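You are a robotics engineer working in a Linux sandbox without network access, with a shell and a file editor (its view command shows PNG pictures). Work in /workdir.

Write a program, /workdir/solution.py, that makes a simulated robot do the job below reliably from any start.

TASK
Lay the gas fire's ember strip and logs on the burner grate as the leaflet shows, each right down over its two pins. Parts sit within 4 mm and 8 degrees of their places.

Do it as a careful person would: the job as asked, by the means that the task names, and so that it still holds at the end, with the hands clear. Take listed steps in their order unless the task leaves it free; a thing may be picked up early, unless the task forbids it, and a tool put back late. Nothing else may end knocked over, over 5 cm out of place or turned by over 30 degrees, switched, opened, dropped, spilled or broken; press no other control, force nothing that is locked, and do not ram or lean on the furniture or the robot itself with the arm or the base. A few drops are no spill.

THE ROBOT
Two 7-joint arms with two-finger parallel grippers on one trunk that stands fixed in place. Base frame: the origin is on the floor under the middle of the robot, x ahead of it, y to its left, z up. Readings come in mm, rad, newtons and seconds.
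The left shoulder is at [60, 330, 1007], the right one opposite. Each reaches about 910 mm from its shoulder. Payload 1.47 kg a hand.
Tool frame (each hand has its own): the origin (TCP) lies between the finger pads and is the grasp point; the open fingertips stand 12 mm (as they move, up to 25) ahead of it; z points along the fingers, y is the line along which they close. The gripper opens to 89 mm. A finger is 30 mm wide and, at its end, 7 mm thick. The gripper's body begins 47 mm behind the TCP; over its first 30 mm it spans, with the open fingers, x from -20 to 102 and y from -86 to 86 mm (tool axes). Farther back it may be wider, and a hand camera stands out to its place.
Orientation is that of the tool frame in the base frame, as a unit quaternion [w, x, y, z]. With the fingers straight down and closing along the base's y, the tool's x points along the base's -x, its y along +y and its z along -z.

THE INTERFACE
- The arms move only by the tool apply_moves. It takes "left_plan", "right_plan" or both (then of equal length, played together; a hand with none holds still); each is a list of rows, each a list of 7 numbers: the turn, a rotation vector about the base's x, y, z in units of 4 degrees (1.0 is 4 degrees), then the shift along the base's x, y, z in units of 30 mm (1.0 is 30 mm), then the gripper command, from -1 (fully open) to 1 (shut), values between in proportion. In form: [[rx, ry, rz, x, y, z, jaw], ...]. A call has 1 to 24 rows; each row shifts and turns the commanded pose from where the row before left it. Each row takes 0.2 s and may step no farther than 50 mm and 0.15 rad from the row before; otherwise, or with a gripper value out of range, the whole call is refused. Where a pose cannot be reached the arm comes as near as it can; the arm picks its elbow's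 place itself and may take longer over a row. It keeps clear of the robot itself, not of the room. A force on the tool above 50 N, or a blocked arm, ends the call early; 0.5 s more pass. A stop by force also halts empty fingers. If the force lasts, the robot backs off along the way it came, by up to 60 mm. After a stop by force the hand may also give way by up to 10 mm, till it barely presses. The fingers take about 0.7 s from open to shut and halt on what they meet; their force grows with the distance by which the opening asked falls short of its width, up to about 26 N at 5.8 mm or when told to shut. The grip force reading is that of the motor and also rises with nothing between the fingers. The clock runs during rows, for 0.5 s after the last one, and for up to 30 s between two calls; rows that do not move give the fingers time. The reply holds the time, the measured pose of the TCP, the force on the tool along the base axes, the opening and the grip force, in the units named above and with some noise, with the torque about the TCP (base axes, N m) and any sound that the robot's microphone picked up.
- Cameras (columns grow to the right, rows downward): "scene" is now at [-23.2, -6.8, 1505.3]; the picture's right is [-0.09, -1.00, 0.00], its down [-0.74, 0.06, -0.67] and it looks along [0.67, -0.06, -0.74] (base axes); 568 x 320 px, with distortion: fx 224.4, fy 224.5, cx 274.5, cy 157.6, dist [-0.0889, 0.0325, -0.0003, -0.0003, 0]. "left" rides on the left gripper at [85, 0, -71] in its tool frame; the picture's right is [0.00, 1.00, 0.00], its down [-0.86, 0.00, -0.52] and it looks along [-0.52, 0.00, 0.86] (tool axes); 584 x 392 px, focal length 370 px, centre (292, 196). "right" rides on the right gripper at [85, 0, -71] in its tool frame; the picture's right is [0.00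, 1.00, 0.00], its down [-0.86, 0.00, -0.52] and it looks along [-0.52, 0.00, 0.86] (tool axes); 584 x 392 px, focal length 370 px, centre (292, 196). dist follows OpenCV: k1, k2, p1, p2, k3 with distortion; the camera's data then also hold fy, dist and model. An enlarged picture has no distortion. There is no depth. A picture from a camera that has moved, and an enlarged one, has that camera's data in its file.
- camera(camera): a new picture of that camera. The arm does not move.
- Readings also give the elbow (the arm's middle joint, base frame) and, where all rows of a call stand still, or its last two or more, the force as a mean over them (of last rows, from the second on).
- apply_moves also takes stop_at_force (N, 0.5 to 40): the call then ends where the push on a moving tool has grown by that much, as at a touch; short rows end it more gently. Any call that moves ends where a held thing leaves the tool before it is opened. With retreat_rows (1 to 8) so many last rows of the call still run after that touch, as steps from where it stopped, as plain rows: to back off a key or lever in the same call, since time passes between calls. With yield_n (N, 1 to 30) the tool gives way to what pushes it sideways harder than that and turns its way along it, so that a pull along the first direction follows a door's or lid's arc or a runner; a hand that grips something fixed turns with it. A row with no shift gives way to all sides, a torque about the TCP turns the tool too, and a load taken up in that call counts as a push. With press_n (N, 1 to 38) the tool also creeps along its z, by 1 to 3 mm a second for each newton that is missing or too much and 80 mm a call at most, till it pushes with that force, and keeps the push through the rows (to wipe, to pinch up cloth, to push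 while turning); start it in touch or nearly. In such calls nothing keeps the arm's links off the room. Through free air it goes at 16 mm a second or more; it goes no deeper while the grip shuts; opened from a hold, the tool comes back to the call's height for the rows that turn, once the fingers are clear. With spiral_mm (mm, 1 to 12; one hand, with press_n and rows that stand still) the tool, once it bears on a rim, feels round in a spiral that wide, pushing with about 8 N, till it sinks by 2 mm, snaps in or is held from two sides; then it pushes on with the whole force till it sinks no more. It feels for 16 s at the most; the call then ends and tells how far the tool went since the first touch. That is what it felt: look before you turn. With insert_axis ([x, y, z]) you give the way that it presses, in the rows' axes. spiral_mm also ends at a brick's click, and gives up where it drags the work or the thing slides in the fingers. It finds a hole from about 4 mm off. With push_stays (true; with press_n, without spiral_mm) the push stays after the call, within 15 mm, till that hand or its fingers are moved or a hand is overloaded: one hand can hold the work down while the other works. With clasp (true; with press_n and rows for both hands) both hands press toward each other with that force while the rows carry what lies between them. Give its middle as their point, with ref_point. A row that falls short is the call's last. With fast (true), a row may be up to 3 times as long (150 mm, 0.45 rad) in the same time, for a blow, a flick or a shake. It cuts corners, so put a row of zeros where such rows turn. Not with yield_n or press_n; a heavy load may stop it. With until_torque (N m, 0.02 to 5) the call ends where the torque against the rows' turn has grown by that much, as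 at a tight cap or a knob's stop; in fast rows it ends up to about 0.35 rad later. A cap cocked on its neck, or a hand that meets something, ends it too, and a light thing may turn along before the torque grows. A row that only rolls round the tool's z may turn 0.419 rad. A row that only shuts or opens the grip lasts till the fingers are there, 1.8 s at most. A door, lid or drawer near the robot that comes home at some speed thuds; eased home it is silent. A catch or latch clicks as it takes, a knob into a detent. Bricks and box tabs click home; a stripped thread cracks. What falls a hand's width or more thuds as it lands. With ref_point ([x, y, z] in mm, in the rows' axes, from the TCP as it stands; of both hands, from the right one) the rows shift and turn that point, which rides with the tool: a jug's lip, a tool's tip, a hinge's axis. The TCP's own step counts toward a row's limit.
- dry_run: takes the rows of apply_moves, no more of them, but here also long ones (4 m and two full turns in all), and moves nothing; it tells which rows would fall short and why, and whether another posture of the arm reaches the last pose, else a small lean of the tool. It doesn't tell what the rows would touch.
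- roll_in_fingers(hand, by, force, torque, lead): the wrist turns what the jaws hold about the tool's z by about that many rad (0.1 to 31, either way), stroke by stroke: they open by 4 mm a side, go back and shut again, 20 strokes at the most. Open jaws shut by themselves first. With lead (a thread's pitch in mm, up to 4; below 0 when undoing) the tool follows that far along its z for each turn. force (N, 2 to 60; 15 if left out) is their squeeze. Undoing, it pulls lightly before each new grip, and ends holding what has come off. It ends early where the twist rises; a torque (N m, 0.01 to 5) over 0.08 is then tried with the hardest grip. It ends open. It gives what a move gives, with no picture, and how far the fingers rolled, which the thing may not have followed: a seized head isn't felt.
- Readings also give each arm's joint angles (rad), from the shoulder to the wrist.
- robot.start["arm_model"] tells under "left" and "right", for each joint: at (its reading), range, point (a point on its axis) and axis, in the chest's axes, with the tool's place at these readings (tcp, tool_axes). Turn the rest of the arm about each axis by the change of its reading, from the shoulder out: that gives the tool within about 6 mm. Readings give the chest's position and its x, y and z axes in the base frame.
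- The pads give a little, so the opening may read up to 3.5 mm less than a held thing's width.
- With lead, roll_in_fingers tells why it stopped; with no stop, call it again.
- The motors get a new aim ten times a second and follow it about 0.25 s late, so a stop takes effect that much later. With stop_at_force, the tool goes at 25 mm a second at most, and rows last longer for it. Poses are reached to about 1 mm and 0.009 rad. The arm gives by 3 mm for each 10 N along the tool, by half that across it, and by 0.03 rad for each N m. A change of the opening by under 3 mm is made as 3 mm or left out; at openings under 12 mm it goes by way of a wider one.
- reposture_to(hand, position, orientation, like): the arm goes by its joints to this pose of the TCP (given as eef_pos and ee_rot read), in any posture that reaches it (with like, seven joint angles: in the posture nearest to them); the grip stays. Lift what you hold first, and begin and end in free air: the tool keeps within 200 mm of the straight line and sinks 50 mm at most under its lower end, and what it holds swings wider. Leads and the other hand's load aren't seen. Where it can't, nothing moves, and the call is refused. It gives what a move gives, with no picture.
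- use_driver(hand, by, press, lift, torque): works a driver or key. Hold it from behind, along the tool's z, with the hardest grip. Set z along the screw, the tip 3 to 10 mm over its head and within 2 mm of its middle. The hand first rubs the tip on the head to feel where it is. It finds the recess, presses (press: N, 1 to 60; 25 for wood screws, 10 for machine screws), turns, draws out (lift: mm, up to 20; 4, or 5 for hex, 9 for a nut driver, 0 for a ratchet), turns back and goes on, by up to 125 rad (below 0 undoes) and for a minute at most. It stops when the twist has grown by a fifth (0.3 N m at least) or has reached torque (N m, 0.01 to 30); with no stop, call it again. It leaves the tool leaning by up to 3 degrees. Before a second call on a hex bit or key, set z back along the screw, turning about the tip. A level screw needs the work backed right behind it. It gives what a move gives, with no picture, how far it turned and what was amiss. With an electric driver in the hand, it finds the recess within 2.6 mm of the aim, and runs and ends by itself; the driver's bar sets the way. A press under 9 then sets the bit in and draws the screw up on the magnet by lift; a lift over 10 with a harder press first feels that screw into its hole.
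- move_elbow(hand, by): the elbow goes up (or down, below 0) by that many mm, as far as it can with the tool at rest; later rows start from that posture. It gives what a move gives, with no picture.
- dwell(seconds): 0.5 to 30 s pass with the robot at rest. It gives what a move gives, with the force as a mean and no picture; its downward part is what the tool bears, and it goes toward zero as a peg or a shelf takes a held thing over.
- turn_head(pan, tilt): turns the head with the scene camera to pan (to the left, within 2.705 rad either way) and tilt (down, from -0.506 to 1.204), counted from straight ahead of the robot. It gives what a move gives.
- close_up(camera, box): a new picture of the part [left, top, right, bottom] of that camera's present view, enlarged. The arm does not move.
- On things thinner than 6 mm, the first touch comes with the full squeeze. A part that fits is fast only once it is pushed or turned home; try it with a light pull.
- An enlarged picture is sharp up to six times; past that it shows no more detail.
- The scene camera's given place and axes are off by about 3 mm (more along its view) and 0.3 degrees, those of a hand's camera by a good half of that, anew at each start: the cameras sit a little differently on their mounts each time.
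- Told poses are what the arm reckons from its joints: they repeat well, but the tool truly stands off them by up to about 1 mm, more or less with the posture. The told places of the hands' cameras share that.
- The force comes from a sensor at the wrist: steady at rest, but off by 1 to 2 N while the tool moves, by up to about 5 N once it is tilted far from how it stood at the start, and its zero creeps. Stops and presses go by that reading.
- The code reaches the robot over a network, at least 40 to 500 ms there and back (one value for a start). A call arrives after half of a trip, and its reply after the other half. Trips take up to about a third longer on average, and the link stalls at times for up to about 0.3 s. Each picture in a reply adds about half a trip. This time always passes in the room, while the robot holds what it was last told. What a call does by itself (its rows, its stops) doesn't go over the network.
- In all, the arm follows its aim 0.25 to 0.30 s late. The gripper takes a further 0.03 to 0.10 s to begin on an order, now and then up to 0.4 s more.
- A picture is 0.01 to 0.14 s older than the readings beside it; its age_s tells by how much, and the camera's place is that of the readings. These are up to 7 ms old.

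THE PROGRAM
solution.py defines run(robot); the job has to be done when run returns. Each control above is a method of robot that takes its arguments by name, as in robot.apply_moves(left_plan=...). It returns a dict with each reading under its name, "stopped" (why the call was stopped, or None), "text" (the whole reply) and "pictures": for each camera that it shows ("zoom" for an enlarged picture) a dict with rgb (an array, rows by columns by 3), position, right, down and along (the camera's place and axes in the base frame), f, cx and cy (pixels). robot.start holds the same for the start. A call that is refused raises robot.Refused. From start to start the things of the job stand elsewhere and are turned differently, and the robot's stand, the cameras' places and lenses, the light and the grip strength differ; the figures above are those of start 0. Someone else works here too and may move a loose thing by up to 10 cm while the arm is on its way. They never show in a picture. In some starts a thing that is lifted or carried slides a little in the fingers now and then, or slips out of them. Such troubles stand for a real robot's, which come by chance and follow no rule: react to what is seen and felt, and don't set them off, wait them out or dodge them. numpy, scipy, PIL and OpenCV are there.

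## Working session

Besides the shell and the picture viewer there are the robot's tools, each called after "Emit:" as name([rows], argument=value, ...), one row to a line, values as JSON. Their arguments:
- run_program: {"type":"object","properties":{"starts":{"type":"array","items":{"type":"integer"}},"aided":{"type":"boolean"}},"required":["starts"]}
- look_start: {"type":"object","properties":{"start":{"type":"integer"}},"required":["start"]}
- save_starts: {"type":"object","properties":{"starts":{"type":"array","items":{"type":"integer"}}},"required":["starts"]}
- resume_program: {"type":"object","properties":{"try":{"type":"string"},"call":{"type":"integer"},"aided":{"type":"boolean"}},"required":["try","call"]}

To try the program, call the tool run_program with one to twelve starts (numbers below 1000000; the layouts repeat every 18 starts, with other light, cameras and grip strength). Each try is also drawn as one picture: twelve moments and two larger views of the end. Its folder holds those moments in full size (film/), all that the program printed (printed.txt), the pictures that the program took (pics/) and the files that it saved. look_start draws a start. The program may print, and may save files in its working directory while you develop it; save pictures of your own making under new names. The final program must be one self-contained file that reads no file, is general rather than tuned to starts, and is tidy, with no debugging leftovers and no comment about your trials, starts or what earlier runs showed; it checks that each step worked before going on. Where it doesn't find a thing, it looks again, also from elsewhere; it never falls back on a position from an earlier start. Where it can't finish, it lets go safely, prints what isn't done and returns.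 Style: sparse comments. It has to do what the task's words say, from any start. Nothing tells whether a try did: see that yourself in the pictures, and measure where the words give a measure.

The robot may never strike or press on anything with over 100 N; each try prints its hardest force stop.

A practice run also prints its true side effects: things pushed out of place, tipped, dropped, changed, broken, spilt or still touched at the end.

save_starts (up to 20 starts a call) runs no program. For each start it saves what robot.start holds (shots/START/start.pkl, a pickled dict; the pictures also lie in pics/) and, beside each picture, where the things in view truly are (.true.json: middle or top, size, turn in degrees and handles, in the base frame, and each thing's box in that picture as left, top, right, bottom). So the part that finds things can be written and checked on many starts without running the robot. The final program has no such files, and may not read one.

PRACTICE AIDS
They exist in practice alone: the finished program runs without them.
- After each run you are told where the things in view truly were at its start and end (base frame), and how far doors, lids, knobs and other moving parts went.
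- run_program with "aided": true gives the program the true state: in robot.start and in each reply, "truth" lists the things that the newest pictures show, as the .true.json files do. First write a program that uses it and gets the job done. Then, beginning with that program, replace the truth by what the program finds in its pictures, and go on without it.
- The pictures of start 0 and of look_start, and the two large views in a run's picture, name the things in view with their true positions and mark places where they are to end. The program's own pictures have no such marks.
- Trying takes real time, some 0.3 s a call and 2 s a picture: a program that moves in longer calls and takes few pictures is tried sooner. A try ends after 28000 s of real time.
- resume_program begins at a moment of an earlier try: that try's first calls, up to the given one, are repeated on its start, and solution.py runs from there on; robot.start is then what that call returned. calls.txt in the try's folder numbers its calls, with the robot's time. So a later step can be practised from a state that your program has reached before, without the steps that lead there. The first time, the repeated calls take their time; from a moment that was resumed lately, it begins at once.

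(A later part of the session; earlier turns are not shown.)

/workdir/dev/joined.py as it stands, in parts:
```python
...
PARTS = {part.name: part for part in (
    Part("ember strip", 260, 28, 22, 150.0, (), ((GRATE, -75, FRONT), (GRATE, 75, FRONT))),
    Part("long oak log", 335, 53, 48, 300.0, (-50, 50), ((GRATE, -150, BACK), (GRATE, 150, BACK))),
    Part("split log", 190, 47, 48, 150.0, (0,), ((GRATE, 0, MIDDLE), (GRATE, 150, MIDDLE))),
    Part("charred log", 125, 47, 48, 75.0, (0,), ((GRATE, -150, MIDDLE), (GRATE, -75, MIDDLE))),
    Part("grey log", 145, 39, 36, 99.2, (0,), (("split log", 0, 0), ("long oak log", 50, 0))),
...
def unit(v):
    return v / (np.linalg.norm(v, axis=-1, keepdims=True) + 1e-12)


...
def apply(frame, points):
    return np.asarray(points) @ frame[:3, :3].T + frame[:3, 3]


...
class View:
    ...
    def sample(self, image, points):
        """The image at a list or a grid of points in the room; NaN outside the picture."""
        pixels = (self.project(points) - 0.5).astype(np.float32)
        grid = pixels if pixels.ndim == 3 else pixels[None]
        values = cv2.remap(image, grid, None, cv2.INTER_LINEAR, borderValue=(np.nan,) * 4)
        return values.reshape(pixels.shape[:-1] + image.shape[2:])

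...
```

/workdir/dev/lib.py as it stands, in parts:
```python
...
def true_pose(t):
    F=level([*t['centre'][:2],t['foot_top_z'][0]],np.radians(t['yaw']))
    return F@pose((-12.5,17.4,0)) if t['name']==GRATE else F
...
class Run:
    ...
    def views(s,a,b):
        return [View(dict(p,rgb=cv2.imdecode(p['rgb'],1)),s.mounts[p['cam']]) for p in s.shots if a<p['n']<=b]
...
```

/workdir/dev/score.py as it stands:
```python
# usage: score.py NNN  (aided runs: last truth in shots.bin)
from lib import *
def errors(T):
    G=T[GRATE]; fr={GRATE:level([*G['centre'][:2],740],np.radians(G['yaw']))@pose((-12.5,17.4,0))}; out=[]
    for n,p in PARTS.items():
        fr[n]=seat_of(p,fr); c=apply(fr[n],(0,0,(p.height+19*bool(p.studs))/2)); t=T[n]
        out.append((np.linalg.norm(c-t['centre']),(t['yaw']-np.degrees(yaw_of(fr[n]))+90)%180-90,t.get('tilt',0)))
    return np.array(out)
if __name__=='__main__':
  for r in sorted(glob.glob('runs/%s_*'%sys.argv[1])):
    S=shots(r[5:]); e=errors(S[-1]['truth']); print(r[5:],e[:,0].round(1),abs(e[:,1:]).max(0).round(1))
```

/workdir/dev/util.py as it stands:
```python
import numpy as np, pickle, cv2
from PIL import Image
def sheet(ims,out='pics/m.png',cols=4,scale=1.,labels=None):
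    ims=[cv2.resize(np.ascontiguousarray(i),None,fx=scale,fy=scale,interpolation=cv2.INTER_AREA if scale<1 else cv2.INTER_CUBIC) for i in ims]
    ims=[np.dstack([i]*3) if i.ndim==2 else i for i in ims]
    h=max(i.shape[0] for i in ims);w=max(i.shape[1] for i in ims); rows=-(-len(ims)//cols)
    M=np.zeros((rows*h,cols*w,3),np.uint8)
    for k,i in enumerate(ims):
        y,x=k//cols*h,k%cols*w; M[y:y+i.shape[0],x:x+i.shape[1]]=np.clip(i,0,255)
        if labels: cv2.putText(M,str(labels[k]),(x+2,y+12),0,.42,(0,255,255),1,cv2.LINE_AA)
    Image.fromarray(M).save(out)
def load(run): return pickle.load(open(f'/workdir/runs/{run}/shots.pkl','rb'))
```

Emit:
run_program(starts=[2,3,9,11,12,15,16,17], aided=true)

```text
start 2: the program ran to its end; ended at 552 s after 376 calls; force stops 0; side effects: none; picture: runs/015_start2/film.png
truly, at the start (base frame, mm): burner grate middle [655.0, -128.0, 778.0], turned -89.0 degrees; ember strip middle [677.0, 255.0, 751.0], turned 14.0 degrees; long oak log middle [724.0, 145.0, 773.0], turned 4.0 degrees; charred log middle [656.0, -589.0, 773.0], turned -74.0 degrees; split log middle [632.0, -375.0, 773.0], turned 0.0 degrees; birch log middle [602.0, -445.0, 767.0], turned -5.0 degrees; grey log middle [684.0, 394.0, 767.0], turned -17.0 degrees; thin branch middle [842.0, -222.0, 753.0], turned -104.0 degrees
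truly, at the end (base frame, mm): burner grate middle [655.0, -128.0, 778.0], turned -89.0 degrees; ember strip middle [590.0, -117.0, 801.0], turned -89.0 degrees; long oak log middle [735.0, -113.0, 823.0], turned 91.0 degrees; charred log middle [638.0, -3.0, 823.0], turned 91.0 degrees; split log middle [641.0, -190.0, 823.0], turned 92.0 degrees; birch log middle [686.0, -32.0, 865.0], turned -32.0 degrees; grey log middle [689.0, -177.0, 865.0], turned 15.0 degrees; thin branch middle [687.0, -104.0, 887.0], turned -89.0 degrees
Setback: the left hand didn't arrive: stopped in row 5 (left hand): the held thing left the tool; the commanded pose is now the measured one.
Setback: the left hand didn't arrive: stopped in row 16 (left hand): the held thing left the tool; the commanded pose is now the measured one.
All seven parts are down over their pins.
laid 7 calls 376 real 492

start 3: the program ran to its end; ended at 486 s after 324 calls; force stops 0; side effects: none; picture: runs/015_start3/film.png
truly, at the start (base frame, mm): burner grate middle [671.0, -164.0, 778.0], turned -85.0 degrees; ember strip middle [685.0, 187.0, 751.0], turned 179.0 degrees; long oak log middle [710.0, 95.0, 773.0], turned 0.0 degrees; charred log middle [663.0, -663.0, 773.0], turned 179.0 degrees; split log middle [626.0, -413.0, 773.0], turned 3.0 degrees; birch log middle [661.0, -522.0, 767.0], turned -28.0 degrees; grey log middle [649.0, 298.0, 767.0], turned 57.0 degrees; thin branch middle [864.0, -233.0, 753.0], turned -87.0 degrees
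truly, at the end (base frame, mm): burner grate middle [671.0, -164.0, 778.0], turned -85.0 degrees; ember strip middle [605.0, -158.0, 801.0], turned -85.0 degrees; long oak log middle [750.0, -145.0, 823.0], turned 95.0 degrees; charred log middle [646.0, -41.0, 823.0], turned -85.0 degrees; split log middle [661.0, -227.0, 823.0], turned 95.0 degrees; birch log middle [696.0, -68.0, 865.0], turned -28.0 degrees; grey log middle [708.0, -211.0, 865.0], turned 19.0 degrees; thin branch middle [702.0, -140.0, 887.0], turned -85.0 degrees
Setback: the fingers missed the charred log.
All seven parts are down over their pins.
laid 7 calls 324 real 444

start 9: the program ran to its end; ended at 540 s after 424 calls; force stops 0; side effects: none; picture: runs/015_start9/film.png
truly, at the start (base frame, mm): burner grate middle [677.0, -119.0, 778.0], turned 86.0 degrees; ember strip middle [748.0, 220.0, 751.0], turned 6.0 degrees; long oak log middle [748.0, 131.0, 773.0], turned -1.0 degrees; charred log middle [664.0, -643.0, 773.0], turned 156.0 degrees; split log middle [635.0, -361.0, 773.0], turned -1.0 degrees; birch log middle [640.0, -510.0, 767.0], turned -39.0 degrees; grey log middle [681.0, 300.0, 767.0], turned -5.0 degrees; thin branch middle [908.0, -516.0, 753.0], turned 179.0 degrees; drip pan middle [575.0, 924.0, 745.0], turned -90.0 degrees
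truly, at the end (base frame, mm): burner grate middle [677.0, -119.0, 778.0], turned 86.0 degrees; ember strip middle [741.0, -135.0, 801.0], turned 86.0 degrees; long oak log middle [595.0, -126.0, 823.0], turned -94.0 degrees; charred log middle [683.0, -243.0, 823.0], turned 86.0 degrees; split log middle [696.0, -57.0, 823.0], turned 86.0 degrees; birch log middle [638.0, -209.0, 865.0], turned -37.0 degrees; grey log middle [647.0, -67.0, 865.0], turned 11.0 degrees; thin branch middle [908.0, -516.0, 753.0], turned 179.0 degrees
Stopped: the charred log is not to be found. Not laid: charred log, thin branch
laid 5 calls 424 real 480

start 11: the program ran to its end; ended at 421 s after 326 calls; force stops 0; side effects: none; picture: runs/015_start11/film.png
truly, at the start (base frame, mm): burner grate middle [663.0, -162.0, 778.0], turned -89.0 degrees; ember strip middle [777.0, 201.0, 751.0], turned 6.0 degrees; long oak log middle [712.0, 102.0, 773.0], turned 1.0 degrees; charred log middle [650.0, -626.0, 773.0], turned 21.0 degrees; split log middle [625.0, -420.0, 773.0], turned -1.0 degrees; birch log middle [603.0, -521.0, 767.0], turned -9.0 degrees; grey log middle [703.0, 346.0, 767.0], turned 36.0 degrees; thin branch middle [882.0, -516.0, 753.0], turned -99.0 degrees
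truly, at the end (base frame, mm): burner grate middle [663.0, -162.0, 778.0], turned -89.0 degrees; ember strip middle [597.0, -151.0, 801.0], turned -89.0 degrees; long oak log middle [743.0, -148.0, 823.0], turned 91.0 degrees; charred log middle [645.0, -38.0, 823.0], turned 91.0 degrees; split log middle [648.0, -225.0, 823.0], turned 92.0 degrees; birch log middle [694.0, -68.0, 865.0], turned -31.0 degrees; grey log middle [696.0, -211.0, 865.0], turned 16.0 degrees; thin branch middle [694.0, -139.0, 887.0], turned -89.0 degrees
All seven parts are down over their pins.
laid 7 calls 326 real 390

start 12: the program ran to its end; ended at 596 s after 460 calls; force stops 0; side effects: none; picture: runs/015_start12/film.png
truly, at the start (base frame, mm): burner grate middle [708.0, -103.0, 778.0], turned -84.0 degrees; ember strip middle [668.0, 255.0, 751.0], turned 6.0 degrees; long oak log middle [710.0, 145.0, 773.0], turned 0.0 degrees; charred log middle [633.0, -613.0, 773.0], turned -18.0 degrees; split log middle [735.0, -348.0, 773.0], turned 1.0 degrees; birch log middle [618.0, -453.0, 767.0], turned 174.0 degrees; grey log middle [648.0, 421.0, 767.0], turned 125.0 degrees
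truly, at the end (base frame, mm): burner grate middle [708.0, -104.0, 778.0], turned -84.0 degrees; ember strip middle [641.0, -99.0, 801.0], turned 96.0 degrees; long oak log middle [786.0, -83.0, 823.0], turned 96.0 degrees; charred log middle [679.0, 19.0, 823.0], turned 96.0 degrees; split log middle [698.0, -168.0, 823.0], turned -84.0 degrees; birch log middle [729.0, -7.0, 865.0], turned 152.0 degrees; grey log middle [744.0, -152.0, 865.0], turned -159.0 degrees; thin branch middle [736.0, -80.0, 887.0], turned -84.0 degrees
Setback: the fingers missed the ember strip.
Setback: the long oak log won't go over its pins.
All seven parts are down over their pins.
laid 7 calls 460 real 579

start 15: the program ran to its end; ended at 445 s after 338 calls; force stops 0; side effects: none; picture: runs/015_start15/film.png
truly, at the start (base frame, mm): burner grate middle [652.0, -153.0, 778.0], turned -92.0 degrees; ember strip middle [704.0, 186.0, 751.0], turned 0.0 degrees; long oak log middle [710.0, 99.0, 773.0], turned -1.0 degrees; charred log middle [645.0, -679.0, 773.0], turned -125.0 degrees; split log middle [720.0, -420.0, 773.0], turned 1.0 degrees; birch log middle [623.0, -549.0, 767.0], turned 1.0 degrees; grey log middle [694.0, 297.0, 767.0], turned 57.0 degrees; thin branch middle [815.0, -260.0, 753.0], turned 92.0 degrees
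truly, at the end (base frame, mm): burner grate middle [652.0, -153.0, 778.0], turned -92.0 degrees; ember strip middle [588.0, -140.0, 801.0], turned -92.0 degrees; long oak log middle [733.0, -142.0, 823.0], turned 88.0 degrees; charred log middle [641.0, -28.0, 823.0], turned -91.0 degrees; split log middle [636.0, -215.0, 823.0], turned -92.0 degrees; birch log middle [688.0, -60.0, 865.0], turned -35.0 degrees; grey log middle [684.0, -203.0, 865.0], turned 13.0 degrees; thin branch middle [686.0, -132.0, 887.0], turned 88.0 degrees
All seven parts are down over their pins.
laid 7 calls 338 real 423

start 16: the program ran to its end; ended at 463 s after 339 calls; force stops 0; side effects: none; picture: runs/015_start16/film.png
truly, at the start (base frame, mm): burner grate middle [700.0, -109.0, 778.0], turned -89.0 degrees; ember strip middle [733.0, 240.0, 751.0], turned 2.0 degrees; long oak log middle [750.0, 147.0, 773.0], turned -6.0 degrees; charred log middle [753.0, -577.0, 773.0], turned 86.0 degrees; split log middle [641.0, -358.0, 773.0], turned 176.0 degrees; birch log middle [716.0, -455.0, 767.0], turned 0.0 degrees; grey log middle [713.0, 334.0, 767.0], turned -33.0 degrees; thin branch middle [878.0, -368.0, 753.0], turned 180.0 degrees
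truly, at the end (base frame, mm): burner grate middle [700.0, -109.0, 778.0], turned -89.0 degrees; ember strip middle [634.0, -98.0, 801.0], turned -89.0 degrees; long oak log middle [780.0, -96.0, 823.0], turned -89.0 degrees; charred log middle [681.0, 16.0, 823.0], turned -89.0 degrees; split log middle [687.0, -172.0, 823.0], turned -89.0 degrees; birch log middle [730.0, -15.0, 865.0], turned -32.0 degrees; grey log middle [734.0, -159.0, 865.0], turned 15.0 degrees; thin branch middle [732.0, -86.0, 887.0], turned -88.0 degrees
All seven parts are down over their pins.
laid 7 calls 339 real 439

start 17: the program ran to its end; ended at 496 s after 337 calls; force stops 0; side effects: none; picture: runs/015_start17/film.png
truly, at the start (base frame, mm): burner grate middle [711.0, -165.0, 778.0], turned -94.0 degrees; ember strip middle [688.0, 211.0, 751.0], turned 176.0 degrees; long oak log middle [723.0, 87.0, 773.0], turned -2.0 degrees; charred log middle [567.0, -598.0, 773.0], turned 93.0 degrees; split log middle [663.0, -417.0, 773.0], turned 4.0 degrees; birch log middle [671.0, -564.0, 767.0], turned -88.0 degrees; grey log middle [712.0, 324.0, 767.0], turned -56.0 degrees; thin branch middle [837.0, -584.0, 753.0], turned 55.0 degrees
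truly, at the end (base frame, mm): burner grate middle [711.0, -165.0, 778.0], turned -94.0 degrees; ember strip middle [646.0, -149.0, 801.0], turned 86.0 degrees; long oak log middle [792.0, -159.0, 823.0], turned 86.0 degrees; charred log middle [704.0, -40.0, 823.0], turned 86.0 degrees; split log middle [691.0, -228.0, 823.0], turned 86.0 degrees; birch log middle [750.0, -75.0, 865.0], turned -37.0 degrees; grey log middle [740.0, -219.0, 865.0], turned 11.0 degrees; thin branch middle [745.0, -146.0, 887.0], turned 86.0 degrees
All seven parts are down over their pins.
laid 7 calls 337 real 442
```

```bash
cd /workdir && python3 dev/score.py 015; sed -n '/^long oak/,/^split/p' runs/015_start12/log.txt | sed 's/ q4,7.*\] / /; s/stopped in row.*/STOP/' | cut -c1-170 | head -70
```

```text
015_start11 [0.6 0.7 1.  1.  0.9 0.6 1.4] [1.1 0. ]
015_start12 [1.  1.1 1.4 0.9 2.5 1.8 2.5] [0.9 0. ]
015_start15 [2.  1.4 1.6 0.7 1.6 0.7 0.6] [1. 0.]
015_start16 [0.6 1.1 1.3 1.6 0.9 1.2 0.6] [1. 0.]
015_start17 [1.3 1.  1.8 1.  1.9 1.3 0.6] [0.4 0. ]
015_start2 [0.6 1.3 0.9 0.7 0.8 1.8 1.6] [1. 0.]
015_start3 [0.8 0.8 0.8 1.3 0.5 0.8 0.7] [0.6 0. ]
015_start9 [  1.1   0.8   1.1   1.9   1.    1.3 480.3] [87.  0.]
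long oak log right cost 7.7 f+1 o-12 p+40 r-12 d3 to [785.  -84.2 790. ] 96
   #123 lookout t181 err [ 0.1 -0.  -0.3] [-0.   0.1 -0. ] F [0.0, 0.0, 0.1] o 73.9  
   #127 down t186 err [-0.5  0.8  0.3] [0.1 0.1 0. ] F [-0.1, 0.1, 0.2] o 73.9  
   #128 shut 54.1 t188 err [-0.5  0.8  0.5] [0.1 0.1 0. ] F [-0.3, -0.3, 0.3] o 54.8  
     like 0.78 (-0.0 -0.0 0.1|0.4 -0.0 0.1) | true(0.2 1.0 0.4 yaw 0.1 tilt 0)
   #131 carried t196 err [-0.9  0.3 -0.3] [-0.2 -0.1 -0.3] F [-0.2, -0.3, -2.9] o 54.8  
     like 0.78 (-0.9 0.3 -1.0|-0.8 0.1 -0.0) | -1:(-0.1 0.2) +1:(-0.0 0.2) true(0.3 -0.5 1.2 yaw 0.6 tilt 0)
   #134 hover t199 err [-0.4  0.1 -0. ] [ 0.2 -0.2 -0.2] F [-0.1, -0.3, -2.8] o 54.8  
     like 0.78 (-1.2 0.2 -0.6|-1.1 0.2 0.0) | -1:(-0.1 0.2) +1:(-0.1 0.2) true(0.6 -0.5 0.7 yaw 0.2 tilt 0)
   #137 hover t201 err [ 0.  -0.2 -0.1] [-0.2 -0.   0.1] F [-0.1, -0.3, -2.7] o 54.8  
     like 0.78 (-1.2 0.5 -0.5|-1.2 0.0 -0.0) | -1:(-0.2 0.2) +1:(0.0 0.3) true(0.6 -0.2 0.7 yaw 0.1 tilt 1)
   #140 lowered t204 err [0. 0. 0.] [0. 0. 0.] F [1.9, 0.5, -2.8] o 54.8 STOP
     like 0.80 (-1.4 0.3 -0.4|-1.2 0.2 -0.0) | -1:(-0.3 0.1) +1:(0.0 0.1) true(1.2 -0.5 0.4 yaw 0.6 tilt 1)
     rise [16.1 14.1]
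   #143 lowered t206 err [0. 0. 0.] [0. 0. 0.] F [1.0, -0.3, -2.7] o 54.8 STOP
     like 0.80 (-1.2 0.5 -0.8|-1.0 0.9 -0.1) | -1:(-0.3 0.1) +1:(0.1 0.1) true(1.0 -0.6 1.2 yaw 0.3 tilt 1)
     rise [15.6 11. ]
     like 0.80 (-1.7 0.7 -1.1|-1.0 1.0 -0.1) | -1:(-0.3 0.2) +1:(0.1 0.3) true(1.0 -0.7 0.8 yaw 0.3 tilt 1)
   #149 hover t211 err [-1.3  0.2 -0.1] [-0.   0.4  0.1] F [0.0, -0.3, -2.8] o 54.8  
     like 0.80 (-1.6 0.6 -0.6|-0.9 1.0 -0.1) | -1:(-0.4 0.2) +1:(0.1 0.3) true(1.3 -0.5 0.8 yaw 0.3 tilt 1)
   #152 lowered t214 err [0. 0. 0.] [0. 0. 0.] F [0.0, -0.3, -2.7] o 54.8 STOP
     like 0.77 (-1.4 0.7 -0.6|-0.9 1.6 -0.1) | -1:(-0.3 0.2) +1:(0.1 0.3) true(1.1 -0.7 0.9 yaw -0.7 tilt 1)
     rise [16.2 12.9]
   #155 lowered t217 err [0. 0. 0.] [0. 0. 0.] F [0.4, -0.3, -1.9] o 54.8 STOP
     like 0.80 (-2.1 0.9 -1.3|-1.1 2.9 -0.1) | -1:(-0.6 0.1) +1:(0.2 0.2) true(0.5 -0.2 0.7 yaw -0.8 tilt 2)
     rise [15.9  5.7]
     like 0.77 (-2.3 0.5 -1.1|-0.9 2.7 -0.1) | -1:(-0.4 0.2) +1:(0.1 0.3) true(0.6 -0.7 0.5 yaw -0.5 tilt 2)
   #161 hover t222 err [-0.6 -0.2 -0.2] [-0.1 -0.  -0.5] F [-0.1, -0.1, -2.8] o 54.8  
     like 0.78 (-2.3 0.4 -1.2|-0.8 2.7 -0.1) | -1:(-0.5 0.1) +1:(0.1 0.2) true(0.8 -0.1 0.5 yaw -0.5 tilt 1)
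   #164 lowered t225 err [0. 0. 0.] [0. 0. 0.] F [0.8, 2.0, -3.7] o 54.8 STOP
     like 0.79 (-2.9 0.2 -1.0|-0.9 4.8 -0.1) | -1:(-0.3 -0.1) +1:(0.0 0.1) true(1.1 -0.5 0.3 yaw -0.6 tilt 4)
     rise [20.1  6.5]
   #167 lowered t227 err [0. 0. 0.] [0. 0. 0.] F [0.5, 2.4, -1.8] o 54.8 STOP
     like 0.77 (-3.1 0.5 -2.2|0.0 5.2 -0.1) | +1:(-0.2 0.4) true(0.5 -0.4 1.3 yaw -0.8 tilt 4)
     rise [16.3  2.3]
   #170 lowered t230 err [0. 0. 0.] [0. 0. 0.] F [0.6, 2.5, -0.7] o 54.8 STOP
     like 0.78 (-3.0 0.4 -2.5|0.2 5.0 -0.1) | +1:(-0.2 0.2) true(0.6 0.6 1.6 yaw -0.9 tilt 4)
     rise [15.3  2.5]
     like 0.78 (-3.9 0.3 -3.3|0.1 7.2 -0.2) | +1:(-0.2 0.2) true(0.7 0.2 1.8 yaw -1.9 tilt 7)
   #176 hover t235 err [-0.3 -1.7 -0.8] [-0.1  0.  -0.3] F [-0.2, -0.2, -2.7] o 54.8  
     like 0.77 (-3.6 0.5 -3.3|0.9 7.1 -0.2) | +1:(-0.2 0.3) true(0.3 0.4 1.8 yaw -2.3 tilt 2)
   #179 hover t238 err [ 0.1 -1.3 -0.1] [ 0.   0.  -0.2] F [-0.1, -0.2, -2.7] o 54.8  
     like 0.76 (-3.8 0.4 -3.9|0.0 7.0 -0.1) | +1:(-0.2 0.3) true(0.7 -0.1 2.4 yaw -1.7 tilt 3)
   #182 lowered t241 err [0. 0. 0.] [0. 0. 0.] F [0.2, -0.8, -0.9] o 54.8 STOP
     like 0.76 (-2.1 0.3 -1.5|-0.7 3.1 0.0) | +1:(-0.1 0.3) true(0.7 0.1 0.9 yaw -0.7 tilt 4)
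     rise [-1.8 21.2]
     like 0.74 (-2.6 1.0 -0.7|-0.9 3.2 -0.2) | -1:(-0.5 0.2) +1:(0.2 0.3) true(1.2 -0.7 -0.1 yaw -0.8 tilt 4)
   #188 hover t247 err [-0.3  1.2 -0. ] [-0.3 -0.2  0.5] F [-0.1, -0.2, -2.7] o 54.8  
     like 0.77 (-2.6 0.6 -1.3|-1.4 3.2 -0.1) | -1:(-0.6 0.2) +1:(0.2 0.3) true(0.9 -0.7 0.5 yaw -0.8 tilt 1)
   #191 lowered t250 err [0. 0. 0.] [0. 0. 0.] F [0.2, -0.1, -1.3] o 54.8 STOP
     like 0.78 (-2.3 0.9 -1.2|-0.8 3.0 -0.2) | -1:(-0.6 0.2) +1:(0.2 0.3) true(0.9 -0.8 0.1 yaw -0.9 tilt 0)
     rise [17.7 21.1]
   #194 lowered t252 err [0. 0. 0.] [0. 0. 0.] F [0.1, -0.5, -1.4] o 54.8 STOP
     like 0.77 (-2.1 0.7 -1.3|-1.0 2.9 -0.2) | -1:(-0.6 0.2) +1:(0.2 0.3) true(0.3 -0.5 0.2 yaw -0.9 tilt 0)
     rise [17.9 20.8]
     like 0.78 (-2.2 0.5 -1.2|-0.7 2.8 -0.2) | -1:(-0.6 0.2) +1:(0.2 0.2) true(0.8 -0.7 0.3 yaw -0.9 tilt 0)
   #200 hover t257 err [-0.9 -0.1 -0.1] [ 0.  -0.1 -0.2] F [-0.1, -0.2, -2.7] o 54.8  
     like 0.77 (-2.5 0.8 -1.2|-0.5 2.9 -0.2) | -1:(-0.6 0.2) +1:(0.2 0.3) true(0.3 -0.2 0.3 yaw -0.5 tilt 0)
   #203 lowered t260 err [0. 0. 0.] [0. 0. 0.] F [1.8, 1.5, -2.5] o 54.8 STOP
     like 0.77 (-2.8 0.8 -0.4|-0.4 2.9 -0.1) | -1:(-0.5 0.0) +1:(0.1 0.2) true(1.0 -0.0 0.5 yaw -1.0 tilt 0)
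     rise [15.4 18.6]
   #206 lowered t262 err [0. 0. 0.] [0. 0. 0.] F [0.3, 1.0, -2.3] o 54.8 STOP
     like 0.75 (-2.3 1.1 -0.7|-0.6 2.6 -0.1) | -1:(-0.4 0.2) +1:(0.2 0.3) true(0.7 -1.6 0.6 yaw -0.9 tilt 0)
     rise [15.5 18.2]
     like 0.77 (-2.4 0.8 -1.0|-0.8 2.7 -0.1) | -1:(-0.6 0.2) +1:(0.2 0.3) true(0.7 -0.7 0.6 yaw -0.5 tilt 0)
!! Setback: the long oak log won't go over its pins.
   #211 setback t264 err [ 0.6 -0.9 -0.1] [-0.   0.  -0.3] F [-0.1, -0.1, -2.9] o 54.8  
     like 0.78 (-0.5 -0.0 -1.2|0.1 1.5 -0.0) | true(-0.1 0.6 0.7 yaw -0.5 tilt 3)
   #217 set down t279 err [ 0.7 -0.4  0.9] [ 0.1 -0.2 -0.3] F [-0.4, -0.1, -1.5] o 54.8  
     grate 0.62 0.62 (0.5 -0.2 0.0|0.0 0.0 -0.1)
```

```bash
cd /workdir && for r in 2 3 12; do echo == $r; grep -E "^[a-z!]|found|outline|odds" runs/015_start$r/log.txt | grep -v "^mounts\|^grate" | cut -c1-150; done; tail -22 runs/015_start9/log.txt | cut -c1-150
```

```text
== 2
ember strip left cost 3.0 f+1 o+25 p+10 r+0 d7 to [ 588.4 -116.3  790. ] -89
!! Setback: the left hand didn't arrive: stopped in row 5 (left hand): the held thing left the tool; the commanded pose is now the measured one.
     outline 0.53 holes 5.14
     sightings 4 odds 0.77 -0.02
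  found ember strip [674.5 243.  751. ] roll 0 pitch 0 true(1.7 0.8 0.0 yaw 0.3 tilt 0)
ember strip left cost 3.0 f+1 o+25 p+10 r+0 d7 to [ 588.4 -116.3  790. ] -89
long oak log right cost 4.7 f+1 o+0 p+30 r+0 d3 to [ 734.4 -113.2  790. ] 91
     outline 0.42 holes 5.17
     sightings 4 odds 1.06 -0.02
  found thin branch [ 838.6 -220.9  753. ] roll 0 pitch 0 true(-0.1 -3.6 0.0 yaw 1.8 tilt 0)
split log right cost 3.0 f+1 o-0 p-10 r-0 d7 to [ 640.  -190.2  790. ] 91
charred log right cost 3.7 f+1 o-0 p-10 r-0 d7 to [636.1  -2.7 790. ] 91
grey log left cost 5.1 f+1 o-38 p+40 r+0 d3 to [ 687.6 -176.5  838. ] 16
!! Setback: the left hand didn't arrive: stopped in row 16 (left hand): the held thing left the tool; the commanded pose is now the measured one.
     outline 0.38 holes 5.16
     sightings 3 odds 0.76 -0.02
  found grey log [680.4 172.4 758. ] roll 0 pitch 0 true(1.7 0.3 -0.5 yaw -0.3 tilt 0)
grey log right cost 2.9 f+1 o-12 p+20 r+0 d10 to [ 687.6 -176.5  838. ] 16
birch log right cost 2.4 f+1 o-12 p-0 r-0 d13 to [684.7 -32.9 838. ] -32
thin branch right cost 7.2 f+1 o-55 p+40 r-6 d0 to [ 760. -400.  740.] 30
thin branch right cost 2.7 f+1 o+0 p-0 r-0 d10 to [ 685.9 -104.4  874. ] 91
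!! All seven parts are down over their pins.
!! laid 7 calls 376 real 492
== 3
ember strip left cost 3.3 f+1 o+12 p-10 r-0 d7 to [ 604.9 -157.1  790. ] 95
thin branch right cost 10.9 f-1 o-0 p-0 r+24 d3 to [ 820. -425.  740.] -150
long oak log right cost 3.1 f+1 o-0 p+20 r+0 d13 to [ 750.4 -144.7  790. ] 95
split log right cost 3.0 f+1 o-0 p-10 r-0 d7 to [ 661.1 -227.6  790. ] 95
charred log right cost 3.4 f+1 o+0 p+10 r+0 d7 to [645.2 -40.8 790. ] 95
!! Setback: the fingers missed the charred log.
     outline 0.54 holes 5.19
     sightings 8 odds 2.62 -0.02
  found charred log [ 745.7 -632.8  764. ] roll 0 pitch 0 true(-0.7 -0.2 -0.5 yaw -0.1 tilt 0)
charred log right cost 3.5 f+1 o-12 p+10 r+0 d7 to [645.2 -40.8 790. ] 95
grey log right cost 3.7 f+1 o-38 p+30 r+0 d5 to [ 707.6 -210.9  838. ] 19
birch log right cost 2.2 f+1 o+0 p-0 r-0 d13 to [695.5 -67.8 838. ] -28
thin branch right cost 3.7 f-1 o-0 p+20 r+0 d5 to [ 701.6 -139.2  874. ] -85
!! All seven parts are down over their pins.
!! laid 7 calls 324 real 444
== 12
ember strip left cost 3.3 f+1 o+38 p-0 r-0 d8 to [639.7 -98.6 790. ] 96
!! Setback: the fingers missed the ember strip.
     outline 0.54 holes 5.16
     sightings 7 odds 0.78 -0.02
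  found ember strip [616.3 308.4 751. ] roll 0 pitch 0 true(0.8 0.5 0.0 yaw -0.2 tilt 0)
ember strip left cost 3.3 f+1 o+38 p-0 r-0 d8 to [639.7 -98.6 790. ] 96
long oak log right cost 7.7 f+1 o-12 p+40 r-12 d3 to [785.  -84.2 790. ] 96
!! Setback: the long oak log won't go over its pins.
     outline 0.36 holes 4.94
     sightings 8 odds 2.62 -0.02
  found long oak log [707.8 143.4 764. ] roll 0 pitch 0 true(1.1 1.6 -0.5 yaw 0.6 tilt 0)
long oak log right cost 7.7 f+1 o-12 p+40 r-12 d3 to [785.  -84.2 790. ] 96
split log right cost 3.3 f+1 o+12 p+10 r+0 d7 to [ 696.9 -168.3  790. ] -84
charred log right cost 3.3 f+1 o+0 p+10 r+0 d7 to [678.4  18.2 790. ] 96
grey log left cost 4.3 f+1 o+0 p-0 r-0 d13 to [600. 175. 740.] 0
grey log right cost 2.1 f+1 o-12 p+10 r+0 d10 to [ 743.2 -151.3  838. ] 21
birch log right cost 2.7 f+1 o+0 p+20 r+0 d10 to [729.1  -8.  838. ] -28
thin branch right cost 5.3 f+1 o+0 p+30 r+0 d5 to [736.1 -79.8 874. ] 96
!! All seven parts are down over their pins.
!! laid 7 calls 460 real 579
     like 0.84 (0.2 -0.4 0.4|0.2 0.2 -0.0) +1:(-0.4 -0.2) | -1:(0.2 -0.0) true(0.6 0.1 -0.0 yaw -0.4 tilt 1)
     rise [0.7 0.4]
     grate 0.87 0.86 (0.1 -0.5 0.0|0.0 0.0 -0.1)
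     outline 0.27 holes 0.04
     outline 0.26 holes 0.84
     outline 0.22 holes 0.36
     outline 0.00 holes -0.15
     outline 0.25 holes 0.44
     outline 0.03 holes -0.11
     outline 0.21 holes 0.31
  found charred log False
  SEATED 1.6 true(-0.4 0.2 -0.5 yaw -0.5 tilt 0)
     grate 0.78 0.77 (0.0 -0.5 0.0|0.0 0.0 -0.0)
     outline 0.26 holes 0.77
     outline 0.22 holes -0.09
     outline 0.00 holes -0.15
     outline 0.25 holes 0.68
     outline 0.03 holes -0.11
     outline 0.20 holes 0.22
  found charred log False
!! Stopped: the charred log is not to be found. Not laid: charred log, thin branch
!! laid 5 calls 424 real 480
```

```bash
cd /workdir && cat > dev/t10.py <<'E'
from lib import *
best={}
for r in ('015_start2','015_start12','015_start3','014_start11','014_start2','015_start9'):
    R=Run(r)
    for p in R.shots:
        eye=np.array(p['position'])
        for n,t in p['truth'].items():
            if n not in PARTS or t.get('tilt')!=0 or t['foot_top_z'][0]>741: continue
            F=true_pose(t); part=PARTS[n]
            for s in (-1,1):
                c=apply(F,(s*part.length/2,0,part.height/2)); d=eye-c; face=s*unit(d)@F[:3,0]
                x,y,z=[-d@np.array(p[k]) for k in('right','down','along')]
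                if z>0 and face>.55 and 60<p['cx']+p['f']*x/z<520 and 40<p['cy']+p['f']*y/z<270:
                    sc=face**2*p['f']/np.linalg.norm(d)
                    if sc>best.get(n,(0,))[0]: best[n]=(sc,R,p['n'],F,s)
ims=[]
for n,(sc,R,k,F,s) in best.items():
    v=R.views(k-1,k)[0]; part=PARTS[n]
    y,z=np.meshgrid(np.arange(-32,32,.2),np.arange(56,-8,-.2)); g=np.dstack([0*y+s*part.length/2,y,z])
    im=np.ascontiguousarray(np.nan_to_num((v.sample(v.rgb,apply(F,g))/255)**.6*290).clip(0,255).astype(np.uint8))
    for a in range(10,320,50):
        for b in range(30,320,50): cv2.circle(im,(a,b),1,(0,0,255),-1)
    ims.append(im)
sheet(ims,cols=4,labels=list(best))
E
python3 dev/t10.py
```

```text
(no output)
```

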